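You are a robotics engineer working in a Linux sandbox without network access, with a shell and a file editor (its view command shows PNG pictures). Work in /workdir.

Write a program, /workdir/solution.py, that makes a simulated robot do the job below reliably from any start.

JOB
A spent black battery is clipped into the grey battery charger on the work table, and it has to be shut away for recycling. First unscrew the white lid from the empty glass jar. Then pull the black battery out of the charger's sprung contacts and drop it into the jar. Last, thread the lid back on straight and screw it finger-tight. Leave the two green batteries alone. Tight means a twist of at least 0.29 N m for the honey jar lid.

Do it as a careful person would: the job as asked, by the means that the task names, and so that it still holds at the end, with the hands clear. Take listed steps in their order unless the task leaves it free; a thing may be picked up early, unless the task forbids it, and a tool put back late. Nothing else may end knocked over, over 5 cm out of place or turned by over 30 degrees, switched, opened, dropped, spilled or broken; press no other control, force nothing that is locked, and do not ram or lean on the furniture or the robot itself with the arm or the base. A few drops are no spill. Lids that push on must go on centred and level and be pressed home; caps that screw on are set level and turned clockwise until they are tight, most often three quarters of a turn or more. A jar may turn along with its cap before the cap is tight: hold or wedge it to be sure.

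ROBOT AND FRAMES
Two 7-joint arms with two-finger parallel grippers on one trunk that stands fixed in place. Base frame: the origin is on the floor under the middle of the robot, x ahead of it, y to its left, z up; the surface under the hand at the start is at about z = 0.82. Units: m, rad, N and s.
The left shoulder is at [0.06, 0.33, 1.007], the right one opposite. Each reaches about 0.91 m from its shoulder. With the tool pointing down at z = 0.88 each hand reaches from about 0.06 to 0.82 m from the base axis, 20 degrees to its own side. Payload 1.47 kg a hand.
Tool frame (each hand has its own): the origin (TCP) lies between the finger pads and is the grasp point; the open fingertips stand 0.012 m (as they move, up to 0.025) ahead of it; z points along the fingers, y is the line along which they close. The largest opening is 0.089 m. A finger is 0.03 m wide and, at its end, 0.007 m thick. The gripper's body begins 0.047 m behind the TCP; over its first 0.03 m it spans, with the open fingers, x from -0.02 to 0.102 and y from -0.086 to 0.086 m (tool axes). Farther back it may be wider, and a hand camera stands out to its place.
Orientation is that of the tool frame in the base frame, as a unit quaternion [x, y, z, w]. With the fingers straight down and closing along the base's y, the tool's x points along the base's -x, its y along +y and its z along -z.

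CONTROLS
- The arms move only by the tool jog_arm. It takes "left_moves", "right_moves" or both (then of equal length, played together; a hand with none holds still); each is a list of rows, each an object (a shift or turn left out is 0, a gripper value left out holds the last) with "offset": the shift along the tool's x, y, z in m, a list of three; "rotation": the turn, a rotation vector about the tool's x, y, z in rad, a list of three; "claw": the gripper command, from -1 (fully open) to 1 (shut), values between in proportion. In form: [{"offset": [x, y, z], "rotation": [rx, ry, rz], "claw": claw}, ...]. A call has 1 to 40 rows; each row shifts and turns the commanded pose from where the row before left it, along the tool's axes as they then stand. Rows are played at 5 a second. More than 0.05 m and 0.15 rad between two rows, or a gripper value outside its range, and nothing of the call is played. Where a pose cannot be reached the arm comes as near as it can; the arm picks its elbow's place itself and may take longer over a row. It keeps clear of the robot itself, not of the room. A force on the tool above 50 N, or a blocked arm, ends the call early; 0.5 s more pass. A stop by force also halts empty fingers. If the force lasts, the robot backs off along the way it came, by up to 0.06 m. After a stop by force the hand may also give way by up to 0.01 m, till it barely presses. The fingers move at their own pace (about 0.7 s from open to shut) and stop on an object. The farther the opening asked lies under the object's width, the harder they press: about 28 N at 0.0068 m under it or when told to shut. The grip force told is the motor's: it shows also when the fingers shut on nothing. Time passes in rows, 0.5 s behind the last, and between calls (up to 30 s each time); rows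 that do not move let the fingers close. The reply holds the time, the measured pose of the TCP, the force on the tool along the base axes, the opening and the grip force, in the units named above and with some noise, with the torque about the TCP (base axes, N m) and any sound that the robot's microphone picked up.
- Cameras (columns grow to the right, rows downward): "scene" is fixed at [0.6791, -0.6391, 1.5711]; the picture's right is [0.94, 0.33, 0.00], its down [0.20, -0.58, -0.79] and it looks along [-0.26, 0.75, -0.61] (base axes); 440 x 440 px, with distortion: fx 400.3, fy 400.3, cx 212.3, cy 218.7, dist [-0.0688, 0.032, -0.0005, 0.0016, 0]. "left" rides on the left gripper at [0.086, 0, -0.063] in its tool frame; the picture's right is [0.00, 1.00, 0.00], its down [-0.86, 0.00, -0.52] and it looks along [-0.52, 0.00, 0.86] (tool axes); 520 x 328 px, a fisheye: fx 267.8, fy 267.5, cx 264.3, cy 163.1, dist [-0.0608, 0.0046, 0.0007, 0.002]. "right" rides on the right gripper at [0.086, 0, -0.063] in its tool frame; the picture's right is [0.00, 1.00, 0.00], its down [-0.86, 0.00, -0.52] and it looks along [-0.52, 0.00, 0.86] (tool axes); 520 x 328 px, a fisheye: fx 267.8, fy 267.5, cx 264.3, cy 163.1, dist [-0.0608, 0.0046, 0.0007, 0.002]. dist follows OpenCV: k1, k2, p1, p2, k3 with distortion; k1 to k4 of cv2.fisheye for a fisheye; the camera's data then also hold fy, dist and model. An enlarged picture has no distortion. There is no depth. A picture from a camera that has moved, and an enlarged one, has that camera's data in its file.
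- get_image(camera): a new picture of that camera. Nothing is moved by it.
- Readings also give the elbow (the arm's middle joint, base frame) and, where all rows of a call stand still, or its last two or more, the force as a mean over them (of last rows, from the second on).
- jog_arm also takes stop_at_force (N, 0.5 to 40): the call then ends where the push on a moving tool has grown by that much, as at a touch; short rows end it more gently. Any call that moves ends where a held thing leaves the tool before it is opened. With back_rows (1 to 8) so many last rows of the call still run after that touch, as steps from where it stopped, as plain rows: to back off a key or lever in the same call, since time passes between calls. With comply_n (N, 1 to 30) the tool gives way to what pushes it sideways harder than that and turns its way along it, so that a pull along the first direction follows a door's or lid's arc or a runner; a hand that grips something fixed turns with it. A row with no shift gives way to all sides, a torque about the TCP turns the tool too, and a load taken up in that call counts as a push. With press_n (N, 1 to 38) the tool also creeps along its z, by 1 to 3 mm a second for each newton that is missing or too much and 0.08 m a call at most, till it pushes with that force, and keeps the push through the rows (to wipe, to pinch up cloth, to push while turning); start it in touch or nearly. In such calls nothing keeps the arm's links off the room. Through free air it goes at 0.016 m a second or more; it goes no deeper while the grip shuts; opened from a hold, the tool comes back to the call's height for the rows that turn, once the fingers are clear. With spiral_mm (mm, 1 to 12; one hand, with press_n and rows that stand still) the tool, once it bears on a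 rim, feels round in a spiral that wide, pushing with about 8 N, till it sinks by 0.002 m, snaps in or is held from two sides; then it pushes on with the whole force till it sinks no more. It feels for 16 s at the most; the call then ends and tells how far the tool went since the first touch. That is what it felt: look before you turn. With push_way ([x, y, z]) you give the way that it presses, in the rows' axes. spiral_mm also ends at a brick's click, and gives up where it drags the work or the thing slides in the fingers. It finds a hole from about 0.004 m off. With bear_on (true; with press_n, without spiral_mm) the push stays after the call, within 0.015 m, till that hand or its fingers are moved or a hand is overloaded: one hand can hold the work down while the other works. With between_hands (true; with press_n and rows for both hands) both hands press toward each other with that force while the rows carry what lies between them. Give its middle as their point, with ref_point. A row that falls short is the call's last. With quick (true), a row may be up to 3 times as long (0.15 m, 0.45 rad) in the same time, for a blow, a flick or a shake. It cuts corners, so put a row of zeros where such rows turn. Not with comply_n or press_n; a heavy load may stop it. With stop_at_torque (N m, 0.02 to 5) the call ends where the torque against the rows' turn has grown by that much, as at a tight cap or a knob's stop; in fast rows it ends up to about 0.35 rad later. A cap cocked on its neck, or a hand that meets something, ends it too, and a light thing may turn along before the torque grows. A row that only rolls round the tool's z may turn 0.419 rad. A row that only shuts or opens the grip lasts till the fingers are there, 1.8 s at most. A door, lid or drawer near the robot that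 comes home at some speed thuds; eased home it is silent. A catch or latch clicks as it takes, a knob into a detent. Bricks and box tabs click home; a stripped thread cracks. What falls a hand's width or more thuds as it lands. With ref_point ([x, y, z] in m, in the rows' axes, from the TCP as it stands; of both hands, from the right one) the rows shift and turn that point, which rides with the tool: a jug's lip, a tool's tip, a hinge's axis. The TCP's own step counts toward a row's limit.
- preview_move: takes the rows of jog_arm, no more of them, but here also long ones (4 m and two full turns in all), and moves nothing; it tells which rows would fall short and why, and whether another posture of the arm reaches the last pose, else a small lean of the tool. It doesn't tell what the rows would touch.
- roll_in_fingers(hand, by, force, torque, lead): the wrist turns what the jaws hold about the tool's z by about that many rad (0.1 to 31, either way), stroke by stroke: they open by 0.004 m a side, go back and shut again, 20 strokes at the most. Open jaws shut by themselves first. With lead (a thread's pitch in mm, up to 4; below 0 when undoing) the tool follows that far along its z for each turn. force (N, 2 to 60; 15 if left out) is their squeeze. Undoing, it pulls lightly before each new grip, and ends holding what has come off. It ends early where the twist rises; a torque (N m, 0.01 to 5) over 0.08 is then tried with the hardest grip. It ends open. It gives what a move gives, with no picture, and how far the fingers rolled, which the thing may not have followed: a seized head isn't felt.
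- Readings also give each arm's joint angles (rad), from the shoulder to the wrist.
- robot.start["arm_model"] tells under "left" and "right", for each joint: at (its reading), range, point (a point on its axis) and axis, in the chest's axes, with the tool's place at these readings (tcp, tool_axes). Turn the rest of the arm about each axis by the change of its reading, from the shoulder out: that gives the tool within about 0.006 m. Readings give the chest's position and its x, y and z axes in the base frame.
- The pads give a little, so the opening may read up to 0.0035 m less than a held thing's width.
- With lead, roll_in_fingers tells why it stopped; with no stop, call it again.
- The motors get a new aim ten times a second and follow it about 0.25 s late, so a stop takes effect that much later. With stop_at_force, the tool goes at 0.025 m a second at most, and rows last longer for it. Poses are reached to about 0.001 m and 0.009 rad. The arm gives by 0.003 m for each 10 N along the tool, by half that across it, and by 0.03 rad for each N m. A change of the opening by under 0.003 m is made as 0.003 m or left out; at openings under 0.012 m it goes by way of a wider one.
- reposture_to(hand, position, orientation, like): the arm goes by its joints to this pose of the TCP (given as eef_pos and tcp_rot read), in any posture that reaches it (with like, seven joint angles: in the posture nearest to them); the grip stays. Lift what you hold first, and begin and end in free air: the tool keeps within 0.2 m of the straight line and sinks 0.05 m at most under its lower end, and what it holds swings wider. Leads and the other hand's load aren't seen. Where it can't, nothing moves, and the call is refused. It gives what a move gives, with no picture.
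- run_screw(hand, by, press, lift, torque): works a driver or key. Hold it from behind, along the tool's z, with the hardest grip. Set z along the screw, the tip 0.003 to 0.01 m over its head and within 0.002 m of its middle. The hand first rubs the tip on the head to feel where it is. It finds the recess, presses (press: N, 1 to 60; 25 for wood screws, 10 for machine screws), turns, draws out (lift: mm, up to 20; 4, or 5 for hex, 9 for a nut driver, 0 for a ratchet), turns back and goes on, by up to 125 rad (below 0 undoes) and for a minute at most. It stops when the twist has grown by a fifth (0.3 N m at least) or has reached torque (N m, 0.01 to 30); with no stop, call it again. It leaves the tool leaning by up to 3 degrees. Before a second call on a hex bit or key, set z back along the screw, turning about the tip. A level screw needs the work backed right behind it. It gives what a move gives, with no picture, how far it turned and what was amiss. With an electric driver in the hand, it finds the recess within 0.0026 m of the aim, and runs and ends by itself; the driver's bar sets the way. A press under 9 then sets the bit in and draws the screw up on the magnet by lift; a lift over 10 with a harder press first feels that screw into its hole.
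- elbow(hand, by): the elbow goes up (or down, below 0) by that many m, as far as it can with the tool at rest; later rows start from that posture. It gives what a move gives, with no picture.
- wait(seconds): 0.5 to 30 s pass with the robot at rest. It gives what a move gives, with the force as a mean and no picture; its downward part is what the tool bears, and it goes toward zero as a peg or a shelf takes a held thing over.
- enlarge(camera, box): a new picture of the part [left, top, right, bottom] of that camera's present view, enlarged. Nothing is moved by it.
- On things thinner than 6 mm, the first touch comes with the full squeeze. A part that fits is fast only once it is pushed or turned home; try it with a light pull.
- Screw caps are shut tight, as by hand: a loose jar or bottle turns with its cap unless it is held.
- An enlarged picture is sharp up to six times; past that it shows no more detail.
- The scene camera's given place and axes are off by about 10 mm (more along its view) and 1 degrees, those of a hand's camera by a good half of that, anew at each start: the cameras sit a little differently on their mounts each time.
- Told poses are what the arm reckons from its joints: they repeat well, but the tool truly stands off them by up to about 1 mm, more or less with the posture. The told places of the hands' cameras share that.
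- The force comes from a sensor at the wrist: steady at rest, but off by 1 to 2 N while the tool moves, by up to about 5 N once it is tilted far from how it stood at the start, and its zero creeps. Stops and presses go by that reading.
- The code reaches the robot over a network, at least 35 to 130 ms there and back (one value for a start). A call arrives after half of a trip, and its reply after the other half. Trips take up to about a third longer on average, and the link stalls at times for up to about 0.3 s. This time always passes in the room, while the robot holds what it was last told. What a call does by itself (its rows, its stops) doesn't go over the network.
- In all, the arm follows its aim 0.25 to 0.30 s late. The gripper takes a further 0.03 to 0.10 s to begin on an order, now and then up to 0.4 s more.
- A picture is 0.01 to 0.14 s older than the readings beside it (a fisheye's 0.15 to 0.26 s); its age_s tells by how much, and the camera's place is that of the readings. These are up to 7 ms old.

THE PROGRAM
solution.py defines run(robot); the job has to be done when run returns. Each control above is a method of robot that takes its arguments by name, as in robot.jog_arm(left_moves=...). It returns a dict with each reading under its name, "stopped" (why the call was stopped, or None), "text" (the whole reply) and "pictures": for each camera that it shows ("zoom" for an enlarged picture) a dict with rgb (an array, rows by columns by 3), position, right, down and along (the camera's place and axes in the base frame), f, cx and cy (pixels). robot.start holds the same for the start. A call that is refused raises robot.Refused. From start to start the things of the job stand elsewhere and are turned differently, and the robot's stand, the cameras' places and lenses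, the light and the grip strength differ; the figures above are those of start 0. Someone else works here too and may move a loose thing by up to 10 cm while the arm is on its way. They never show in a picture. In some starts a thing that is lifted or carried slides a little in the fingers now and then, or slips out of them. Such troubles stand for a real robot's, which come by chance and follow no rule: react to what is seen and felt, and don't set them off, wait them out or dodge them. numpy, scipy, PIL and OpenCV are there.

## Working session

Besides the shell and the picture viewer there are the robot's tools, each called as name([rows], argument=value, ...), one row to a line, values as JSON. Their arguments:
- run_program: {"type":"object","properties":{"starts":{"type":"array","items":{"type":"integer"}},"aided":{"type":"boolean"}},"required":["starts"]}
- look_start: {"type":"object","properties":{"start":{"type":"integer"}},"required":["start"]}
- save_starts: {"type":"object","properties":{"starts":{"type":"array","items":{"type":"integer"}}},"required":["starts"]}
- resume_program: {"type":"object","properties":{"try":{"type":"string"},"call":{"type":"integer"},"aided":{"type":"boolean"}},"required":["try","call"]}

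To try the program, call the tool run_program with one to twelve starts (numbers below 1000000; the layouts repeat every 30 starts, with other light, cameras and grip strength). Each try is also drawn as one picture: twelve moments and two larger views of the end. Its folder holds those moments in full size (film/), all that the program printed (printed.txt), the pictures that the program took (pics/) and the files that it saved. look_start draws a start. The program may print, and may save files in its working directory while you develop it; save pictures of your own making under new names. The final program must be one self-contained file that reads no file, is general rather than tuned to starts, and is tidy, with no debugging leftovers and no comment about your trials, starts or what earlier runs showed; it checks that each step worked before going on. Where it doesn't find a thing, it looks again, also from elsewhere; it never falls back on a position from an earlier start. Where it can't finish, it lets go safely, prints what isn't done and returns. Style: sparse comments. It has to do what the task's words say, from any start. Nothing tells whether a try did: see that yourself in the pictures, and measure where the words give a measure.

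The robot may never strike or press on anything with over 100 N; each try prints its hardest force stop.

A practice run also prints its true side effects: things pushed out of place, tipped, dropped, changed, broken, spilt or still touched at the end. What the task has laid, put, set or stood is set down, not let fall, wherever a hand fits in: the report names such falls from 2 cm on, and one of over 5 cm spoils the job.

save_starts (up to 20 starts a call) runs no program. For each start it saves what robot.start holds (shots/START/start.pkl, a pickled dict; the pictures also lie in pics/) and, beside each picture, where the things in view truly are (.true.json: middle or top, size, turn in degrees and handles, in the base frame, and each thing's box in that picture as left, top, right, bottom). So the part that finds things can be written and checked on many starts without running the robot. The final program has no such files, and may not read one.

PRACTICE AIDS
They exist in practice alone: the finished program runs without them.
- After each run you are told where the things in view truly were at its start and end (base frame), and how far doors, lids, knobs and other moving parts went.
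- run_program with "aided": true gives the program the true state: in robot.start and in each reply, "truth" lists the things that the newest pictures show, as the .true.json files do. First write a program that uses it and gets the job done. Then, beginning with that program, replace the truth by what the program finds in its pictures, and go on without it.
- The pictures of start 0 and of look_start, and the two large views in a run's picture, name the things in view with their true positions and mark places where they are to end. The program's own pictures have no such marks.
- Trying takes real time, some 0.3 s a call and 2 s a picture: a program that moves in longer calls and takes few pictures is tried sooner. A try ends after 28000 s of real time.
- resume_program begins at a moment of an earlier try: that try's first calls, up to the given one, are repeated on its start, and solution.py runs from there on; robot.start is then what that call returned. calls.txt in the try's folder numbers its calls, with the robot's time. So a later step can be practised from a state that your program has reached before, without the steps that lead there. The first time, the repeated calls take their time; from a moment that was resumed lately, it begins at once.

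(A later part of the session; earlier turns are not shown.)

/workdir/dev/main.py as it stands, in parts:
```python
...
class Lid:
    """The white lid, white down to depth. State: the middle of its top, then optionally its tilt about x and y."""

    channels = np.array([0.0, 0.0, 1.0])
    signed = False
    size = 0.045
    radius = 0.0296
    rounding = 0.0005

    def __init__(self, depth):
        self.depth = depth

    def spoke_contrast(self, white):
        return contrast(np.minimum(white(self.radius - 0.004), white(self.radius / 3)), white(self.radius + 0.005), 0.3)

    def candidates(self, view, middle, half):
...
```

```bash
cd /workdir && sed -n 420,900p dev/main.py
```

```text
    @property
    def axes(self):
        return Rotation.from_quat(self.read('tcp_rot')).as_matrix()

    def call(self, control, **arguments):
        try:
            reply = getattr(self.robot, control)(**arguments)
        except self.robot.Refused as refusal:
            raise Mishap(f'{control} was refused: {refusal}')
        self.readings.update(reply)
        return reply

    def jog(self, rows, **options):
        """Play the rows; gives the reason if they were cut short."""
        for first in range(0, len(rows), 40):
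            stopped = self.call('jog_arm', **{f'{self.side}_moves': rows[first:first + 40]}, **options)['stopped']
            if self.load and self.read('finger_gap') < 0.5 * self.load:
                self.load = None
                raise Mishap(f'the {self.side} hand lost what it held')
            if stopped:
                return stopped
        return None

    def rows(self, poses):
        poses = [(self.position, self.axes)] + poses
        return [{'offset': (axes.T @ (after - before)).tolist(), 'rotation': turn_of(axes.T @ turned).tolist()}
                for (before, axes), (after, turned) in zip(poses, poses[1:])]

    @staticmethod
    def line(start, end, step):
        shift, swing = end[0] - start[0], turn_of(end[1] @ start[1].T)
        count = int(max(np.linalg.norm(shift) / step, np.linalg.norm(swing) / 0.12)) + 1
        return [(start[0] + shift * part, turn(swing * part) @ start[1]) for part in np.arange(1, count + 1) / count]

    def path(self, position, axes, step):
        return self.rows(self.line((self.position, self.axes), (position, axes), step))

    def reaches(self, *poses):
        way = [(self.position, self.axes), *poses]
        rows = self.rows([pose for start, end in zip(way, way[1:]) for pose in self.line(start, end, 0.05)])
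        return 'every row is in reach' in self.call('preview_move', **{f'{self.side}_moves': rows[:40]})['text']

    def move(self, position, axes, step=0.035, within=0.004, **options):
        for _ in range(4):
            miss, twist = np.linalg.norm(self.position - position), np.linalg.norm(turn_of(axes @ self.axes.T))
            if miss < within and twist < 0.02:
                return
            stopped = self.jog(self.path(position, axes, step), **options)
            if stopped:
                raise Mishap(f'the {self.side} hand was stopped: {stopped}')
        if np.linalg.norm(self.position - position) > 0.005:
            raise Mishap(f'the {self.side} hand cannot get to its place')

    def travel(self, position, axes, height=CARRY):
        """Move by way of a safe height."""
        self.move(at_height(self.position, max(self.position[2], height)), self.axes)
        self.move(at_height(position, max(position[2], height)), axes)
        self.move(position, axes)

    def feel(self, position, axes, force=3):
        """Creep toward a pose; tells whether something was touched on the way."""
        return self.jog(self.path(position, axes, 0.0015), stop_at_force=force) is not None

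    def twist(self, centre, angle, step, **options):
        """Turn anticlockwise about the upright through centre, following the thread."""
        count = int(abs(angle) / step) + 1
        return self.jog(self.rows([(centre + turn(UP * a) @ (self.position - centre) + UP * THREAD_PITCH * a / 2 / np.pi,
                                    turn(UP * a) @ self.axes) for a in angle * np.arange(1, count + 1) / count]),
                        **options)

    def settle(self):
        self.call('wait', seconds=0.5)

    def open(self, gap=OPEN):
        self.load = None
        self.jog([{'claw': 1 - 2 * gap / OPEN}])

    def grip(self, width, slack=0.003):
        self.jog([{'claw': 1}])
        self.settle()
        if abs(self.read('finger_gap') - width) > slack:
            raise Mishap(f'the {self.side} fingers closed to {self.read("finger_gap")} m')

    def back_off(self):
        """Draw back along the fingers and rise clear of everything on the table."""
        if self.position[2] < 1.0:
            self.move(self.position - 0.07 * self.axes[:, 2], self.axes)
            self.move(at_height(self.position, max(self.position[2], 1.0)), self.axes)

    def rest(self):
        self.back_off()
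        self.move(self.home, DOWN)

    def look(self):
        self.settle()
        return View(self.call('get_image', camera=self.side)['pictures'][self.side]).remounted(self.mount)

    def enlarge(self, box):
        return View(self.call('enlarge', camera=self.side, box=[int(v) for v in box])['pictures']['zoom'])

    def close_up(self, view, point, size):
        height, width = view.rgb.shape[:2]
        half = np.clip(view.focal[0] * size / np.linalg.norm(point - view.position), 40, height / 2)
        middle = np.clip(view.project(point), half, [width - half, height - half])
        return self.enlarge([*(middle - half), *(middle + half)]).remounted(self.mount)

    def examine(self, view, shape, guess, depth):
        """State of the shape near the guess, the share of its outline that shows, and the close-up."""
        close = self.close_up(view, guess[:3], shape.size)
        state, share = fit(shape, align(shape, guess, close, depth), [close])
        return state, share * shape.looks_right(state, close), close

    def sight(self, shape, middle, half, slack=0.008):
        """State of the best match within half of middle and within slack of its height, or None."""
        view = self.look()
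        best, best_share = None, 0.6
        for guess in shape.candidates(view, middle, half):
            state, share, _ = self.examine(view, shape, guess, slack)
            if share > best_share and abs(state[2] - middle[2]) < slack:
                best, best_share = state, share
            if best_share > 0.75:
                break
        return best

    def measure(self, shape, guess, name, least=0.55):
        state, share, close = self.examine(self.look(), shape, guess, 0.008)
        if share < least:
            raise Mishap(f'{name} is not where it was')
        return state, close

    def calibrate(self, position):
        """Find how the camera sits on its mount, from pictures of the fingers."""
        best = 0.0
        for shift in (0.0, 0.06, -0.06):
            self.move(np.add(position, [shift, 0, 0]), aim(-np.pi / 2, np.radians(50)))
            views, outlines = [], []
            for gap, box in ((0.024, [200, 150, 328, 290]), (0.06, [150, 150, 378, 300]), (OPEN, [100, 150, 428, 328])):
                self.open(gap)
                self.settle()
                views.append(self.enlarge(box))
                points, tangents, brighter = [part @ self.axes.T for part in finger_outline(self.read('finger_gap'))]
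                outlines.append((points + self.position, tangents, brighter))
            error, share = mount_error(views, outlines)
            if share > best:
                self.mount, best = error, share
            if best > 0.7:
                return
        if best < 0.4:
            raise Mishap(f'the {self.side} camera does not make out its fingers')


# The job

class Job:
    def __init__(self, robot):
        readings = dict(robot.start)
        self.left = Hand(robot, readings, 'left', [0.37, 0.38, 1.12], [0.3, -0.5, -0.1, 2.1, 0.0, 1.5, -1.3])
        self.right = Hand(robot, readings, 'right', [0.38, -0.38, 1.12], [-0.1, -0.5, 0.0, 2.1, 0.0, 1.5, 1.5])
        self.jar = None
        self.heading = None  # of the left hand at the jar
        self.collar = None
        self.parking = None
        self.shut_top = None

    def prepare(self):
        for hand in (self.left, self.right):
            hand.move(at_height(hand.home, 1.17), hand.axes)
        for hand in (self.left, self.right):
            hand.call('reposture_to', hand=hand.side, position=at_height(hand.home, 1.15).tolist(),
                      orientation=Rotation.from_matrix(DOWN).as_quat().tolist(), like=hand.posture)
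        for hand, y in ((self.left, 0.25), (self.right, -0.42)):
            hand.calibrate([0.38, y, 1.01])
            hand.rest()

    def search(self, shape, height, last, name):
        """Find a disc with the right camera: near where it was last seen, else all over the table."""
        lookouts = [(0.38, y) for y in (-0.22, -0.02, -0.42)] + [(0.52, -0.1), (0.3, 0.08), (0.52, -0.4), (0.38, -0.6)]
        if last is not None:
            lookouts.insert(0, (last[0], last[1] - 0.08))
        for x, y in lookouts:
            lookout = np.array([max(x, 0.3), y, height + 0.18])
            lookout[2] = max(lookout[2], 1.06)
            if self.right.reaches((lookout, DOWN)):
                self.right.travel(lookout, DOWN)
                seen = self.right.sight(shape, np.array([x, y + 0.05, height]), 0.24)
                if seen is not None:
                    return seen
        raise Mishap(f'{name} was not found')

    def locate_jar(self, shape):
        """Find the jar and leave the right camera watching it."""
        height = COLLAR_TOP if shape is COLLAR else SHUT_TOP
        self.jar = self.search(shape, height, self.jar, 'the jar')
        self.right.travel(at_height(self.jar + [0, -0.09, 0], 1.06), DOWN)
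        self.jar = self.right.measure(shape, self.jar, 'the jar')[0]

    def watch_jar(self, shape):
        if apart(self.right.measure(shape, self.jar, 'the jar', 0.4)[0], self.jar) > 0.005:
            raise Mishap('the jar has moved')

    def beside_jar(self, heading, back, height):
        return at_height(self.jar - back * level(heading), height), aim(heading, SIDE_PITCH)

    def choose_heading(self, *stations):
        for heading in np.radians([-100, -110, -90, -120, -80, -70, -60]):
            if self.left.reaches(*[self.beside_jar(heading, *station) for station in stations]):
                return heading
        raise Mishap('the left hand cannot reach the jar')

    def hold_jar(self, shape):
        left = self.left
        if left.load:
            return
        self.locate_jar(shape)
        stations = (0.11, 1.0), (0.075, JAR_GRIP), (0.009, JAR_GRIP)
        self.heading = self.choose_heading(*stations)
        for station in stations[:2]:
            left.move(*self.beside_jar(self.heading, *station))
            self.watch_jar(shape)
        left.move(*self.beside_jar(self.heading, *stations[2]), step=0.02, within=0.002)
        left.grip(JAR_WIDTH)
        left.load = JAR_WIDTH

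    def bare_spot(self):
        """A free place on the table, to the right of the jar, that the right hand reaches."""
        wish = np.array([np.clip(self.jar[0], 0.36, 0.40), self.jar[1] - 0.15, TABLE])
        self.right.travel(at_height(wish + [0, -0.01, 0], 1.08), DOWN)
        view = self.right.look()
        spots = [spot for spot in wish + patch(0.12, 0.015) if spot[0] > 0.32 and spot[1] < self.jar[1] - 0.125]
        for spot in sorted(spots, key=lambda spot: apart(spot, wish)):
            if (unlike_table(view, spot + patch(0.06, 0.004), wish + patch(0.09, 0.01)).mean() < 0.01
                    and self.right.reaches((spot + 0.02 * UP, DOWN))):
                return spot
        raise Mishap('there is no room for the lid')

    def over_jar(self, shape, height):
        self.right.travel(at_height(self.jar, SHUT_TOP + 0.045), DOWN)
        return self.right.sight(shape, at_height(self.jar, height), 0.03)

    def stroke_limits(self):
        """Turns from DOWN, anticlockwise, between which the right hand clears the left one and its own stop."""
        middle = self.heading + np.pi / 2
        wrist = self.right.read('joint angles')[6] + turn_of(self.right.axes @ DOWN.T)[2]
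        low = max(middle - 0.55, wrist - 2.7)
        return low, max(middle + 0.55, low + 0.4)

    def take_lid(self, top, angle):
        right = self.right
        right.open(LID_WIDTH + 0.014)
        axes = turn(UP * angle) @ DOWN
        right.move(at_height(top, max(right.position[2], top[2] + LID_GRIP)), axes, within=0.0007)
        right.move(top + LID_GRIP * UP, axes, step=0.005, within=0.0007, stop_at_force=10)
        right.settle()
        force, torque = right.read('mean force'), right.read('wrist_torque')
        right.grip(LID_WIDTH)
        return force[2], torque[2]

    def unscrew(self, top):
        right = self.right
        low, high = self.stroke_limits()
        turned = 0.0
        while turned < 5 * np.pi:
            rise = min(THREAD_PITCH * turned / 2 / np.pi, THREAD_RISE)
            force, _ = self.take_lid(top + rise * UP, low)
            right.twist(top, high - low, 0.14)
            turned += high - low
            if turned > 4:
                right.jog(right.path(right.position + 0.004 * UP, right.axes, 0.002))
                right.settle()
                if right.read('mean force')[2] - force > -1.2:
                    right.load = LID_WIDTH
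                    right.move(at_height(right.position, CARRY), right.axes, step=0.005, stop_at_force=8)
                    return
                right.jog(right.path(right.position - 0.004 * UP, right.axes, 0.004))
        raise Mishap('the lid does not come off')

    def park_lid(self):
        right = self.right
        right.travel(self.parking + (LID_HEIGHT + LID_GRIP + 0.02) * UP, DOWN)
        if not right.feel(self.parking + (LID_HEIGHT - 0.002) * UP, DOWN):
            raise Mishap('the table was not felt under the lid')
        right.open(LID_WIDTH + 0.02)
        right.back_off()
        right.open()

    def uncover(self):
        """Leave the held jar without a lid, and measure where its neck is."""
        if self.right.load:
            self.park_lid()
        lid = self.over_jar(SHUT_LID, SHUT_TOP)
        if lid is not None:
            self.shut_top = self.shut_top or lid[2]
            self.parking = self.bare_spot()
            self.right.travel(at_height(lid, SHUT_TOP + 0.04), DOWN)
            self.unscrew(lid)
            self.park_lid()
        collar = self.over_jar(COLLAR, COLLAR_TOP)
        if collar is None:
            raise Mishap('the open neck of the jar is not to be seen')
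        self.jar = collar

    def open_jar(self):
        self.hold_jar(SHUT_LID)
        self.uncover()
        self.right.rest()
        self.left.open()
        self.left.back_off()

    def find_cell(self):
        left = self.left
        for x, y in ((0.64, 0.03), (0.46, 0.08), (0.62, -0.12), (0.44, -0.08), (0.46, 0.26), (0.68, 0.1)):
            lookout, axes = np.array([x, y, 1.06]), turn([0, -1.5 * max(x - 0.34, 0), 0]) @ DOWN
            if left.reaches((lookout, axes)):
                left.move(lookout, axes)
                seen = left.sight(CELL, np.array([x + 0.05, y + 0.03, TABLE + 0.025]), 0.2, slack=0.03)
                if seen is not None:
                    return seen
        raise Mishap('the black battery was not found')

    def cell_grasp(self, cell):
        """Tool axes that take the cell across its middle."""
        axis = level(cell[3])
        axis = axis if axis @ level(np.radians(-60)) > 0 else -axis
        outward = unit(at_height(cell[:3] - [0.06, 0.33, 0], 0))
        across = np.cross(UP, axis) * np.sign(np.cross(UP, axis) @ outward)
        # On the charger the hand leans, so that the far finger passes over the wall of the bay.
        leans = (0.35, 0.42, 0.5) if cell[2] > TABLE + 0.018 else (0.0, 0.15, 0.3)
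        for pitch in (0.0, 0.2, 0.4):
            for lean in leans:
                axes = frame(-UP + across * np.tan(lean) + axis * np.sign(axis @ outward) * np.tan(pitch), axis)
                if self.left.reaches(*[(cell[:3] - axes[:, 2] * back, axes) for back in (0.12, 0.012)]):
                    return axes
        raise Mishap('the black battery is out of reach')

    def pick_cell(self):
        left = self.left
        cell = self.find_cell()
        axes = self.cell_grasp(cell)
        left.move(cell[:3] - 0.12 * axes[:, 2], axes)
        cell, far = left.measure(CELL, cell, 'the battery')
        left.move(cell[:3] - 0.06 * axes[:, 2], axes)
        cell, near = left.measure(CELL, cell, 'the battery')
        both, share = fit(CELL, cell, [far, near])
        cell = both if share > 0.6 else cell
        axes = frame(axes[:, 2], level(cell[3]) * np.sign(level(cell[3]) @ axes[:, 0]))
        left.open(CELL_WIDTH + 0.008)
        middle = cell[:3] - fingertip(CELL_WIDTH) * axes[:, 2]
        left.move(middle - 0.010 * axes[:, 2], axes, step=0.015, within=0.0006)
        if left.feel(middle + 0.0042 * axes[:, 2], axes):
            left.jog([{'offset': [0, 0, -0.0007]}])
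        left.grip(CELL_WIDTH, 0.002)
        left.load = CELL_WIDTH
        left.move(left.position + 0.02 * UP, axes, step=0.005)
        left.move(at_height(left.position, CARRY), axes)

    def drop_cell(self):
        left = self.left
        self.locate_jar(COLLAR)
        left.move(np.array([min(left.position[0], 0.6), left.position[1], CARRY]), left.axes)
        tip = fingertip(CELL_WIDTH) - 0.004
        stations = (0.1, CARRY + 0.02), (tip, CARRY + 0.02), (tip, RIM + 0.025)
        heading = self.choose_heading(*stations)
        left.move(*self.beside_jar(heading, *stations[0]))
        for station in stations[1:]:
            self.watch_jar(COLLAR)
            left.move(*self.beside_jar(heading, *station), step=0.02)
        left.open(CELL_WIDTH + 0.015)
        left.move(*self.beside_jar(heading, 0.04, 1.0))
        left.open()
        return heading

    def cell_in_jar(self, heading):
        self.left.move(at_height(self.jar - 0.03 * level(heading), 1.0), aim(heading, np.radians(45)))
        self.jar, view = self.left.measure(COLLAR, self.jar, 'the jar')
        bottom = at_height(self.jar, TABLE + 0.01) + patch(0.028)
        return unlike_table(view, bottom, bottom).mean() > 0.06

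    def move_cell(self):
        if not self.left.load:
            self.right.rest()
            self.pick_cell()
        heading = self.drop_cell()
        self.right.rest()
        if not self.cell_in_jar(heading):
            raise Mishap('the battery is not in the jar')
        self.left.rest()

    def fetch_lid(self):
        right = self.right
        top = self.search(LID, TABLE + LID_HEIGHT, self.parking, 'the lid')
        right.travel(top + 0.05 * UP, DOWN)
        top = right.measure(LID, top, 'the lid')[0]
        self.take_lid(at_height(top, TABLE + LID_HEIGHT), 0.0)
        right.load = LID_WIDTH

    def held_lid(self):
        """Middle of the held lid's top, and the turn that would level it."""
        right = self.right
        state = right.measure(LID, np.r_[right.position - LID_GRIP * UP, 0, 0], 'the lid in the hand')[0]
        return state[:3], turn(-np.r_[state[3:], 0])

    def seat_lid(self):
        right = self.right
        low, high = self.stroke_limits()
        right.travel(at_height(self.jar, CARRY), turn(UP * high) @ DOWN)
        top, levelling = self.held_lid()
        axes = levelling @ right.axes
        seat = at_height(self.jar, self.shut_top + THREAD_RISE) + levelling @ (right.position - top)
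        right.move(seat + 0.012 * UP, axes, step=0.01, within=0.0005)
        touched = right.feel(seat - 0.006 * UP, axes)
        if touched and right.position[2] > seat[2] + 0.003:
            right.jog([{}, {}], press_n=6, spiral_mm=5)
        if not touched or right.position[2] > seat[2] + 0.003:
            right.move(at_height(right.position, CARRY), axes)
            raise Mishap('the lid does not sit on the neck')
        right.load = None

    def screw_on(self):
        right = self.right
        low, high = self.stroke_limits()
        right.jog(right.path(right.position - 0.0007 * UP, right.axes, 0.001))
        right.twist(self.jar, low - high, 0.1, stop_at_torque=0.3)
        turned = high - low
        while turned < 4 * np.pi:
            rise = max(THREAD_RISE - THREAD_PITCH * turned / 2 / np.pi, 0)
            _, idle = self.take_lid(at_height(self.jar, self.shut_top + rise), high)
            angle, torque = high, 0.0
            while angle > low:
                step = 0.025 if torque > 0.15 else 0.13
                right.twist(self.jar, -step, 0.05)
                angle -= step
                turned += step
                torque = right.read('wrist_torque')[2] - idle
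                if torque > TIGHT:
                    right.settle()
                    if right.read('wrist_torque')[2] - idle > TIGHT:
                        return turned
        raise Mishap('the lid does not get tight')

    def close_jar(self):
        self.hold_jar(COLLAR)
        self.uncover()
        self.fetch_lid()
        self.seat_lid()
        turned = self.screw_on()
        self.right.open()
        self.right.back_off()
        lid = self.over_jar(SHUT_LID, SHUT_TOP)
        if lid is None or turned < np.pi or abs(lid[2] - self.shut_top) > 0.002:
            raise Mishap('the lid is not down straight')

    def withdraw(self):
        """Take the hands that hold nothing out of the way."""
        for hand in (self.right, self.left):
            if not hand.load:
                hand.open(min(hand.read('finger_gap') + 0.015, OPEN))
                hand.rest()
                hand.open()

    def let_go(self):
        if self.right.load:
            self.park_lid()
        if self.left.load == CELL_WIDTH:
            spot = self.bare_spot()
            self.right.rest()
            self.left.travel(spot + 0.05 * UP, DOWN)
            self.left.feel(spot + 0.02 * UP, DOWN)
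        self.left.load = None
        self.withdraw()


def succeeds(step, job):
    for _ in range(ATTEMPTS):
        try:
            step()
            return True
        except Mishap as mishap:
            print(f'Trouble: {mishap}')
        try:
            job.withdraw()
```

```bash
cd /workdir && cat dev/harness.py dev/mk.sh dev/t5.py dev/t6.py; ls runs
```

```text
# ---- dev harness ----
import pickle, traceback, sys
_log=open('log.txt','w'); _S={'pics':0,'truth':{},'t':0,'ex':[]}
def _p(*a): print(*a,file=_log,flush=True)
def _f(v,k=4): return '['+' '.join(f'{x:.{k}f}' for x in np.ravel(v))+']'
_N={'honey jar':'jar','honey jar lid':'lid','alkaline battery':'cell'}
_call=Hand.call
def call(self,control,**a):
    r=_call(self,control,**a)
    if 'truth' in r: _S['truth']={_N[t['name']]:t for t in r['truth'] if t['name'] in _N}
    if control in('get_image','enlarge'): _S['pics']+=1; _S['pic']=r['pictures'].get('zoom'); return r
    if control=='preview_move':
        if 'every row' not in r['text']: _p('   preview',r['text'][:200])
        return r
    s=self.side; who=[f.name for f in traceback.extract_stack()[:-1] if f.name in dir(Job)+['calibrate']]
    rows=a.get(s+'_moves',[])
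    held=''
    for n,w in (('lid',0.059),('cell',0.0145)):
        if self.load==w and n in _S['truth']:
            t=_S['truth'][n]; held=f" {n}@{_f((np.array(t['centre'])-self.position)@self.axes*1000,0)} tilt{t['tilt']}"
    heard=r['text'][r['text'].find('heard:'):].split('\n')[0] if 'heard:' in r['text'] else ''
    _p(f"{r.get('time',0):6.1f} {who[-1]:11s} {s[0]} {control[:4]}{len(rows):2d} p{_f(self.position)} g{self.read('finger_gap'):.4f} F{_f(self.read('contact_force'),1)} Tz{self.read('wrist_torque')[2]:.2f} q{_f(self.read('joint angles'),1)}{held} {heard} {(r['stopped'] or '')[:150]}")
    return r
Hand.call=call
_ex=Hand.examine
def examine(self,view,shape,guess,depth):
    state,share,close=_ex(self,view,shape,guess,depth)
    name={id(LID):'lid',id(SHUT_LID):'shut',id(COLLAR):'collar',id(CELL):'cell'}[id(shape)]
    t=_S['truth'].get({'shut':'lid','collar':'jar'}.get(name,name)); e=''
    if t:
        c=np.array(t['centre'])+[0,0,{'lid':0.007,'shut':0.007,'collar':0.0384,'cell':0}[name]]
        e='err'+_f((state[:3]-c)*1000,1)+f" tilt{t['tilt']}"
    _p(f"     SEE {name} {self.side[0]} pic{_S['pics']} {_f(state)} share {share:.2f} {e}")
    _S['ex'].append(dict(name=name,side=self.side,pic=_S['pics'],mount=self.mount,guess=guess,depth=depth,state=state,share=share,truth=t,pose=(self.position,self.axes)))
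    return state,share,close
Hand.examine=examine
_me=mount_error
def mount_error(v,o):
    e,s=_me(v,o); _p('     CAL',_f(e*1000,1),round(s,2)); return e,s
_ut=unlike_table
def unlike_table(v,p,t):
    r=_ut(v,p,t); _S['ut']=r.mean()
    if p is t: _p('     INJAR',round(r.mean(),3))
    return r
_print=print
def print(*a,**k):
    _print(*a,**k)
    if 'file' not in k: _print('!!',*a,file=_log,flush=True)
_run=run
def run(robot):
    try: _run(robot)
    finally: pickle.dump(_S['ex'],open('ex.pkl','wb'))
#!/bin/bash
# mk.sh dev | final | eN
cd /workdir
case $1 in
 dev) cat dev/main.py dev/harness.py $2 > solution.py;;
 final) cp dev/main.py solution.py;;
 *) cat dev/lib.py dev/$1.py > solution.py;;
esac
import sys
from rec import *
OFF={'lid':0.007,'shut':0.007,'collar':0.0384,'cell':0}
for run in sys.argv[1:]:
  out={}
  for e in records(run):
    if not e['truth']: continue
    c=np.array(e['truth']['centre'])+[0,0,OFF[e['name']]]; g=e['guess']; sh=SH[e['name']]
    real=np.linalg.norm(g[:3]-c)<0.015
    v=view(run,e); x,s=fit(sh,align(sh,g,v,e.get('depth',0.008 if sh is not CELL else 0.03)),[v]); s*=sh.looks_right(x,v)
    out.setdefault((e['name'],len(g),real),[]).append(f"{e['pic']}:{s:.2f}"+(f"{np.round((x[:3]-c)*1000,1)}" if real else '')+(str(np.round(np.degrees(x[3:]),1)) if len(x)==5 else ''))
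  for k,v in out.items(): print(run,k,*(v if k[2] else [max(v,key=lambda t:t.split(':')[1])]))
import pickle,numpy as np
from main import *
cal=pickle.load(open('cal.pkl','rb'))
for s in (0,1,2,3,4,5,8,18):
    o=pickle.load(open(f'../runs/007_start{s}/e5.pkl','rb'))
    for k in ('l1','l2','l3'):
        v=View(o[k][0]).remounted(cal[s,'right']); g=o['jar']+[0,0,SHUT_TOP]
        x,sh=fit(SHUT_LID,align(SHUT_LID,g+[0.002,-0.003,0.002],v,0.008),[v]); print('  ',k,np.round((x-g)*1000,1),round(sh,2),end='')
    print()
003_start0
004_start0
005_start0
006_start0
007_start0
007_start1
007_start18
007_start2
007_start3
007_start4
007_start5
007_start8
008_start0
009_start0
010_start0
011_start1
012_start100
012_start101
013_start0
```

```bash
cd /workdir && sed -n 900,920p dev/main.py; sed -i 's/rounding = 0.0005/rounding = 0.00022/' dev/main.py; cd dev && python t6.py && python t5.py 012_start100 012_start101 2>&1 | cut -c1-600
```

```text
            job.withdraw()
        except Mishap as mishap:
            print(f'Trouble: {mishap}')
    return False


def run(robot):
    job = Job(robot)
    steps = [(job.prepare, 'getting ready'), (job.open_jar, 'opening the jar'),
             (job.move_cell, 'dropping the battery into the jar'), (job.close_jar, 'screwing the lid on')]
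    while steps and succeeds(steps[0][0], job):
        steps.pop(0)
    undone = [name for _, name in steps]
    if not succeeds(job.let_go, job):
        undone.append('clearing the hands')
    print('Not done: ' + ', '.join(undone) if undone else 'The battery is shut in the jar.')
   l1 [ 0.8 -0.9  0.9] 0.94   l2 [ 0.6 -0.7  0.5] 0.95   l3 [ 1.2 -0.2  0.2] 0.88
   l1 [-0.1 -0.5  1.5] 0.72   l2 [-0.2 -0.2  1.1] 0.77   l3 [ 0.5 -0.2  1.1] 0.81
   l1 [0.4 0.1 0.7] 0.93   l2 [0.4 0.2 0.2] 0.93   l3 [0.3 0.4 0.2] 0.85
   l1 [ 0.1 -0.1  0.5] 0.78   l2 [0.  0.1 0.1] 0.81   l3 [-0.1  0.1  0.3] 0.83
   l1 [0.6 0.1 0.2] 0.96   l2 [0.7 0.  0. ] 0.91   l3 [ 0.  -0.3 -0.1] 0.93
   l1 [0.7 0.3 0.4] 0.83   l2 [0.5 0.3 0.1] 0.81   l3 [0.8 0.2 0.3] 0.74
   l1 [-0.6  1.4 -0. ] 0.9   l2 [-0.6  1.8 -0.7] 0.88   l3 [-0.7  1.8 -0.5] 0.89
   l1 [ 0.3 -1.2  1.3] 0.81   l2 [ 0.6 -0.5  1.1] 0.78   l3 [ 0.9 -0.5  1.3] 0.77
012_start100 ('shut', 3, np.True_) 8:0.86[ 0.3  3.3 -3.2] 16:0.86[ 0.2  2.9 -2.3] 18:0.73[ 0.3  0.5 -0.1] 20:0.74[ 0.  -0.2 -0.6]
012_start100 ('shut', 3, np.False_) 14:0.89
012_start100 ('collar', 3, np.True_) 23:0.91[ 0.1 -0.  -0.6] 35:0.83[ 0.6  0.9 -0.7] 37:0.81[ 0.4  1.2 -1.2] 39:0.83[ 0.5  1.2 -1. ] 41:0.80[ 0.6  1.2 -1. ] 43:0.83[ 0.7  1.3 -1.3] 45:0.81[ 0.4  1.3 -1.1] 47:0.84[ 0.4  1.2 -1. ] 49:0.84[ 0.4  1.3 -1.2] 51:0.99[ 0.1 -0.1  1.2] 53:0.90[ 0.6  0.8 -1.2] 55:0.82[ 0.5  0.6 -0.7] 57:0.85[ 0.5  0.6 -0.7] 59:0.91[ 0.5  0.5 -0.7] 64:0.91[-0.  -0.3 -0.8] 77:0.92[ 0.  -0.2 -0.7] 90:0.91[-0.1 -0.4 -0.6] 100:0.92[ 0.  -0.2 -0.7] 112:0.91[ 0.2 -0.3 -0.8]
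012_start100 ('cell', 4, np.True_) 25:0.71[-0.4 -0.   0.3] 31:0.93[ 0.   0.3 -0.2] 33:0.93[-0.1  0.1  0.1]
012_start100 ('cell', 4, np.False_) 26:0.38
012_start100 ('lid', 3, np.True_) 66:0.90[0.1 1.5 0.4] 68:0.85[-0.5  0.6 -0.1] 79:0.86[ 0.4  1.8 -0.3] 81:0.83[-0.6  0.6 -0.4] 92:0.89[1.1 1.  0.1] 94:0.88[ 0.2  0.2 -0.3] 102:0.89[0.  1.  0.2] 104:0.79[-0.7  0.  -0.2] 114:0.88[-0.   1.  -0.2] 116:0.83[-0.8  0.  -0.2]
012_start100 ('lid', 5, np.True_) 70:0.77[-1.2  1.2 -2. ][ 0.2 -0. ] 83:0.79[-0.9  1.  -1.2][-0.6 -0.5] 96:0.79[-0.4  0.8 -1.6][-0.5 -0.2] 106:0.74[-1.   0.6 -1.9][ 0.1 -0.3] 118:0.79[-1.8  0.9 -1.4][ 0.2 -0.2]
012_start101 ('shut', 3, np.True_) 8:0.80[-0.9 -0.4 -0.1] 14:0.86[-0.2 -0.5 -0.3] 16:0.75[-0.7  0.5 -0.9] 18:0.88[-0.6 -0.1 -0.2] 20:0.84[-0.6 -0.2 -0.2] 22:0.84[-0.5  0.  -0.4]
012_start101 ('shut', 3, np.False_) 11:0.23
012_start101 ('collar', 3, np.True_) 25:0.94[-0.5  0.3 -0.5] 33:0.93[-0.7  0.8 -0.9] 35:0.91[-0.9  1.  -1.2]
012_start101 ('cell', 4, np.True_) 27:0.79[-0.   1.5 -0. ] 29:1.00[ 0.1  0.9 -0.2] 31:1.00[0.  0.3 0. ] 47:1.00[-1.   0.4  0.7] 61:1.00[-1.2  0.2  0.6] 75:1.00[-1.2  0.2  0.4] 87:1.00[-1.1  0.4  0.6]
012_start101 ('cell', 4, np.False_) 85:0.79
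```

```bash
cd /workdir && bash dev/mk.sh dev && python -c "import solution" ; rm -f log.txt; grep -E "SEE" runs/012_start100/log.txt | head -8
```

```text
     SEE shut r pic8 [0.3355 -0.1102 0.9190] share 0.69 err[-1.5 10.8 -12.0] tilt0
     SEE shut r pic9 [0.2296 -0.3114 0.9440] share 0.00 err[-107.4 -190.4 13.0] tilt0
     SEE shut r pic10 [0.6208 -0.1120 0.9146] share 0.00 err[283.8 9.0 -16.4] tilt0
     SEE shut r pic11 [0.2074 0.1140 0.8997] share 0.00 err[-129.6 235.0 -31.3] tilt0
     SEE shut r pic12 [0.4795 -0.0353 0.9456] share 0.00 err[142.5 85.7 14.6] tilt0
     SEE shut r pic14 [0.3373 -0.1197 0.9296] share 0.79 err[0.3 1.3 -1.4] tilt0
     SEE shut r pic16 [0.3373 -0.1198 0.9297] share 0.88 err[0.3 1.2 -1.3] tilt0
     SEE shut r pic18 [0.3374 -0.1199 0.9299] share 1.00 err[0.4 1.1 -1.1] tilt0
```

run_program(starts=[102,103,104,105], aided=true)

```text
start 102: the program ran to its end; ended at 331 s after 293 calls; force stops 0; side effects: none; picture: runs/014_start102/film.png
truly, at the start (base frame, m): honey jar middle [0.348, -0.063, 0.874], turned -93.0 degrees; alkaline battery middle [0.715, 0.03, 0.853], turned 90.0 degrees; honey jar lid middle [0.348, -0.063, 0.924], turned -93.0 degrees; expired library card middle [0.5, 0.11, 0.82], turned -100.0 degrees; rechargeable battery middle [0.479, 0.0, 0.827], turned -91.0 degrees; rechargeable battery middle [0.524, 0.0, 0.827], turned -98.0 degrees; permit form middle [0.55, 0.26, 0.82], its own corners [[0.44, 0.327, 0.82], [0.45, 0.179, 0.82], [0.66, 0.194, 0.82], [0.649, 0.341, 0.82]], 100% lying open; expired pool card middle [0.61, 0.11, 0.82], turned -82.0 degrees; test bay sprung contact middle [0.585, -0.086, 0.851], slid to -0.0 (shut 0.0, open 0.005); card shredder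 power switch middle [0.74, 0.276, 1.012], slid to 0.0 (shut 0.0, open 0.012); coloured pencil middle [0.583, -0.22, 0.824], turned 179.0 degrees; coloured pencil middle [0.583, -0.26, 0.824], turned 179.0 degrees
truly, at the end (base frame, m): honey jar middle [0.349, -0.063, 0.874], turned -92.0 degrees; alkaline battery middle [0.339, -0.059, 0.831], turned 85.0 degrees; mobile phone middle [0.58, -0.4, 0.824], turned -100.0 degrees; coin middle [0.522, -0.52, 0.821], turned -173.0 degrees; permit form middle [0.55, 0.26, 0.82], its own corners [[0.44, 0.327, 0.82], [0.45, 0.179, 0.82], [0.66, 0.194, 0.82], [0.649, 0.341, 0.82]], 100% lying open; coloured pencil middle [0.583, -0.3, 0.824], turned 178.0 degrees; honey jar lid middle [0.349, -0.063, 0.924], turned -75.0 degrees; coloured pencil middle [0.583, -0.26, 0.824], turned 179.0 degrees; coin middle [0.515, -0.579, 0.821], turned 120.0 degrees; coin middle [0.593, -0.519, 0.821], turned 28.0 degrees; coloured pencil middle [0.583, -0.22, 0.824], turned 179.0 degrees; card shredder power switch middle [0.74, 0.276, 1.012], slid to 0.0 (shut 0.0, open 0.012); coin middle [0.528, -0.63, 0.821], turned 53.0 degrees; coin middle [0.61, -0.561, 0.821], turned -39.0 degrees; expired library card middle [0.5, 0.11, 0.82], turned -100.0 degrees; copier lid middle [0.741, 0.559, 0.994], turned to -0.0 degrees (shut 0.0, open 88.0)
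truly, parts that move: test bay sprung contact slides from 0 (shut) to 5 (open) mm: -0 at the start, -0 to -0 on the way, -0 at the end; card shredder power switch slides from 0 (shut) to 12 (open) mm: 0 at the start, 0 to 0 on the way, 0 at the end; copier lid turns from 0 (shut) to 88 (open) degrees: -0 at the start, -0 to -0 on the way, -0 at the end; battery tester test button slides from 0 (shut) to 3 (open) mm: -0 at the start, -0 to -0 on the way, -0 at the end; front charging bay sprung contact slides from 0 (shut) to 5 (open) mm: -0 at the start, -0 to -0 on the way, -0 at the end; back charging bay sprung contact slides from 0 (shut) to 5 (open) mm: -0 at the start, -0 to -0 on the way, -0 at the end; shredder bin slides from 0 (shut) to 100 (open) mm: 0 at the start, 0 to 0 on the way, 0 at the end; sharpener shavings drawer slides from 0 (shut) to 45 (open) mm: -0 at the start, -0 to -0 on the way, -0 at the end
The battery is shut in the jar.

start 103: the program ran to its end; ended at 419 s after 393 calls; force stops 0; side effects: none; picture: runs/014_start103/film.png
truly, at the start (base frame, m): honey jar middle [0.304, 0.118, 0.874], turned 144.0 degrees; alkaline battery middle [0.765, 0.08, 0.853], turned 90.0 degrees; honey jar lid middle [0.304, 0.118, 0.924], turned 144.0 degrees; rechargeable battery middle [0.529, 0.05, 0.827], turned -91.0 degrees; test bay sprung contact middle [0.635, -0.036, 0.851], slid to -0.0 (shut 0.0, open 0.005); rechargeable battery middle [0.574, 0.05, 0.827], turned -98.0 degrees; expired library card middle [0.55, 0.16, 0.82], turned -100.0 degrees; permit form middle [0.6, 0.31, 0.82], its own corners [[0.49, 0.376, 0.82], [0.5, 0.229, 0.82], [0.71, 0.244, 0.82], [0.7, 0.391, 0.82]], 100% lying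 open; battery tester test button middle [0.675, -0.06, 0.847], slid to -0.0 (shut 0.0, open 0.003); coloured pencil middle [0.633, -0.17, 0.824], turned 179.0 degrees; battery tester middle [0.67, -0.06, 0.838], turned -90.0 degrees; coloured pencil middle [0.633, -0.21, 0.824], turned 179.0 degrees; card shredder power switch middle [0.79, 0.326, 1.012], slid to 0.0 (shut 0.0, open 0.012); coloured pencil middle [0.633, -0.25, 0.824], turned 178.0 degrees
truly, at the end (base frame, m): honey jar middle [0.303, 0.118, 0.874], turned 143.0 degrees; alkaline battery middle [0.306, 0.121, 0.831], turned 158.0 degrees; honey jar lid middle [0.303, 0.118, 0.924], turned 147.0 degrees; coin middle [0.572, -0.47, 0.821], turned -173.0 degrees; coin middle [0.565, -0.529, 0.821], turned 120.0 degrees; permit form middle [0.6, 0.31, 0.82], its own corners [[0.49, 0.376, 0.82], [0.5, 0.229, 0.82], [0.71, 0.244, 0.82], [0.7, 0.391, 0.82]], 100% lying open; mobile phone middle [0.63, -0.35, 0.824], turned -100.0 degrees; coin middle [0.643, -0.469, 0.821], turned 28.0 degrees; coin middle [0.578, -0.58, 0.821], turned 53.0 degrees; expired library card middle [0.55, 0.16, 0.82], turned -100.0 degrees; coloured pencil middle [0.633, -0.25, 0.824], turned 178.0 degrees; coloured pencil middle [0.633, -0.21, 0.824], turned 179.0 degrees; coin middle [0.66, -0.511, 0.821], turned -39.0 degrees; card shredder power switch middle [0.79, 0.326, 1.012], slid to 0.0 (shut 0.0, open 0.012); coloured pencil middle [0.633, -0.17, 0.824], turned 179.0 degrees; coin middle [0.647, -0.58, 0.821], turned -106.0 degrees
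truly, parts that move: test bay sprung contact slides from 0 (shut) to 5 (open) mm: -0 at the start, -0 to -0 on the way, -0 at the end; battery tester test button slides from 0 (shut) to 3 (open) mm: -0 at the start, -0 to -0 on the way, -0 at the end; card shredder power switch slides from 0 (shut) to 12 (open) mm: 0 at the start, 0 to 0 on the way, 0 at the end; front charging bay sprung contact slides from 0 (shut) to 5 (open) mm: -0 at the start, -0 to -0 on the way, -0 at the end; back charging bay sprung contact slides from 0 (shut) to 5 (open) mm: -0 at the start, -0 to -0 on the way, -0 at the end; shredder bin slides from 0 (shut) to 100 (open) mm: 0 at the start, 0 to 0 on the way, 0 at the end
The battery is shut in the jar.

start 104: the program ran to its end; ended at 335 s after 309 calls; force stops 0; side effects: none; picture: runs/014_start104/film.png
truly, at the start (base frame, m): honey jar middle [0.341, -0.138, 0.874], turned 88.0 degrees; alkaline battery middle [0.715, 0.13, 0.853], turned 90.0 degrees; honey jar lid middle [0.341, -0.138, 0.924], turned 88.0 degrees; rechargeable battery middle [0.479, 0.1, 0.827], turned -91.0 degrees; rechargeable battery middle [0.524, 0.1, 0.827], turned -98.0 degrees; expired library card middle [0.5, 0.21, 0.82], turned -100.0 degrees; coloured pencil middle [0.583, -0.2, 0.824], turned 178.0 degrees; mobile phone middle [0.58, -0.3, 0.824], turned -100.0 degrees; coloured pencil middle [0.583, -0.16, 0.824], turned 179.0 degrees; coloured pencil middle [0.583, -0.12, 0.824], turned 179.0 degrees; coin middle [0.522, -0.42, 0.821], turned -173.0 degrees
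truly, at the end (base frame, m): honey jar middle [0.344, -0.139, 0.874], turned 90.0 degrees; alkaline battery middle [0.348, -0.134, 0.831], turned 82.0 degrees; honey jar lid middle [0.344, -0.139, 0.924], turned 140.0 degrees; coin middle [0.522, -0.42, 0.821], turned -173.0 degrees; coin middle [0.515, -0.479, 0.821], turned 120.0 degrees; permit form middle [0.55, 0.36, 0.82], its own corners [[0.44, 0.427, 0.82], [0.45, 0.279, 0.82], [0.66, 0.294, 0.82], [0.649, 0.441, 0.82]], 100% lying open; coin middle [0.528, -0.53, 0.821], turned 53.0 degrees; mobile phone middle [0.58, -0.3, 0.824], turned -100.0 degrees; coin middle [0.593, -0.419, 0.821], turned 28.0 degrees; expired library card middle [0.5, 0.21, 0.82], turned -100.0 degrees; coin middle [0.61, -0.461, 0.821], turned -39.0 degrees; card shredder power switch middle [0.74, 0.376, 1.012], slid to 0.0 (shut 0.0, open 0.012); coin middle [0.597, -0.53, 0.821], turned -106.0 degrees; coloured pencil middle [0.583, -0.2, 0.824], turned 178.0 degrees; tea mug middle [0.541, -0.634, 0.866], turned 120.0 degrees; rechargeable battery middle [0.479, 0.1, 0.827], turned -91.0 degrees
truly, parts that move: card shredder power switch slides from 0 (shut) to 12 (open) mm: 0 at the start, 0 to 0 on the way, 0 at the end; battery tester test button slides from 0 (shut) to 3 (open) mm: -0 at the start, -0 to -0 on the way, -0 at the end; test bay sprung contact slides from 0 (shut) to 5 (open) mm: -0 at the start, -0 to -0 on the way, -0 at the end; front charging bay sprung contact slides from 0 (shut) to 5 (open) mm: -0 at the start, -0 to -0 on the way, -0 at the end; back charging bay sprung contact slides from 0 (shut) to 5 (open) mm: -0 at the start, -0 to -0 on the way, -0 at the end; sharpener shavings drawer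 slides from 0 (shut) to 45 (open) mm: -0 at the start, -0 to -0 on the way, -0 at the end; shredder bin slides from 0 (shut) to 100 (open) mm: 0 at the start, 0 to 0 on the way, 0 at the end
The battery is shut in the jar.

start 105: the program ran to its end; ended at 364 s after 307 calls; force stops 0; side effects: none; picture: runs/014_start105/film.png
truly, at the start (base frame, m): honey jar middle [0.391, -0.185, 0.874], turned 36.0 degrees; alkaline battery middle [0.765, 0.08, 0.853], turned 90.0 degrees; honey jar lid middle [0.391, -0.185, 0.924], turned 36.0 degrees; rechargeable battery middle [0.529, 0.05, 0.827], turned -91.0 degrees; rechargeable battery middle [0.574, 0.05, 0.827], turned -98.0 degrees; expired library card middle [0.55, 0.16, 0.82], turned -100.0 degrees; test bay sprung contact middle [0.635, -0.036, 0.851], slid to -0.0 (shut 0.0, open 0.005); battery tester test button middle [0.675, -0.06, 0.847], slid to -0.0 (shut 0.0, open 0.003); expired pool card middle [0.66, 0.16, 0.82], turned -82.0 degrees; battery tester middle [0.67, -0.06, 0.838], turned -90.0 degrees
truly, at the end (base frame, m): honey jar middle [0.39, -0.186, 0.874], turned 36.0 degrees; alkaline battery middle [0.387, -0.183, 0.831], turned 58.0 degrees; honey jar lid middle [0.39, -0.186, 0.924], turned 83.0 degrees; coin middle [0.572, -0.47, 0.821], turned -173.0 degrees; coin middle [0.565, -0.529, 0.821], turned 120.0 degrees; permit form middle [0.6, 0.31, 0.82], its own corners [[0.49, 0.377, 0.82], [0.5, 0.229, 0.82], [0.71, 0.244, 0.82], [0.699, 0.391, 0.82]], 100% lying open; mobile phone middle [0.63, -0.35, 0.824], turned -100.0 degrees; coin middle [0.643, -0.469, 0.821], turned 28.0 degrees; coin middle [0.578, -0.58, 0.821], turned 53.0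 degrees; expired library card middle [0.55, 0.16, 0.82], turned -100.0 degrees; coloured pencil middle [0.633, -0.25, 0.824], turned 178.0 degrees; coloured pencil middle [0.633, -0.21, 0.824], turned 179.0 degrees; coin middle [0.66, -0.511, 0.821], turned -39.0 degrees; card shredder power switch middle [0.79, 0.326, 1.012], slid to 0.0 (shut 0.0, open 0.012); coloured pencil middle [0.633, -0.17, 0.824], turned 179.0 degrees; coin middle [0.647, -0.58, 0.821], turned -106.0 degrees
truly, parts that move: test bay sprung contact slides from 0 (shut) to 5 (open) mm: -0 at the start, -0 to -0 on the way, -0 at the end; battery tester test button slides from 0 (shut) to 3 (open) mm: -0 at the start, -0 to -0 on the way, -0 at the end; card shredder power switch slides from 0 (shut) to 12 (open) mm: 0 at the start, 0 to 0 on the way, 0 at the end; front charging bay sprung contact slides from 0 (shut) to 5 (open) mm: -0 at the start, -0 to -0 on the way, -0 at the end; back charging bay sprung contact slides from 0 (shut) to 5 (open) mm: -0 at the start, -0 to -0 on the way, -0 at the end; shredder bin slides from 0 (shut) to 100 (open) mm: 0 at the start, 0 to 0 on the way, 0 at the end; sharpener shavings drawer slides from 0 (shut) to 45 (open) mm: -0 at the start, -0 to -0 on the way, -0 at the end
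The battery is shut in the jar.
```

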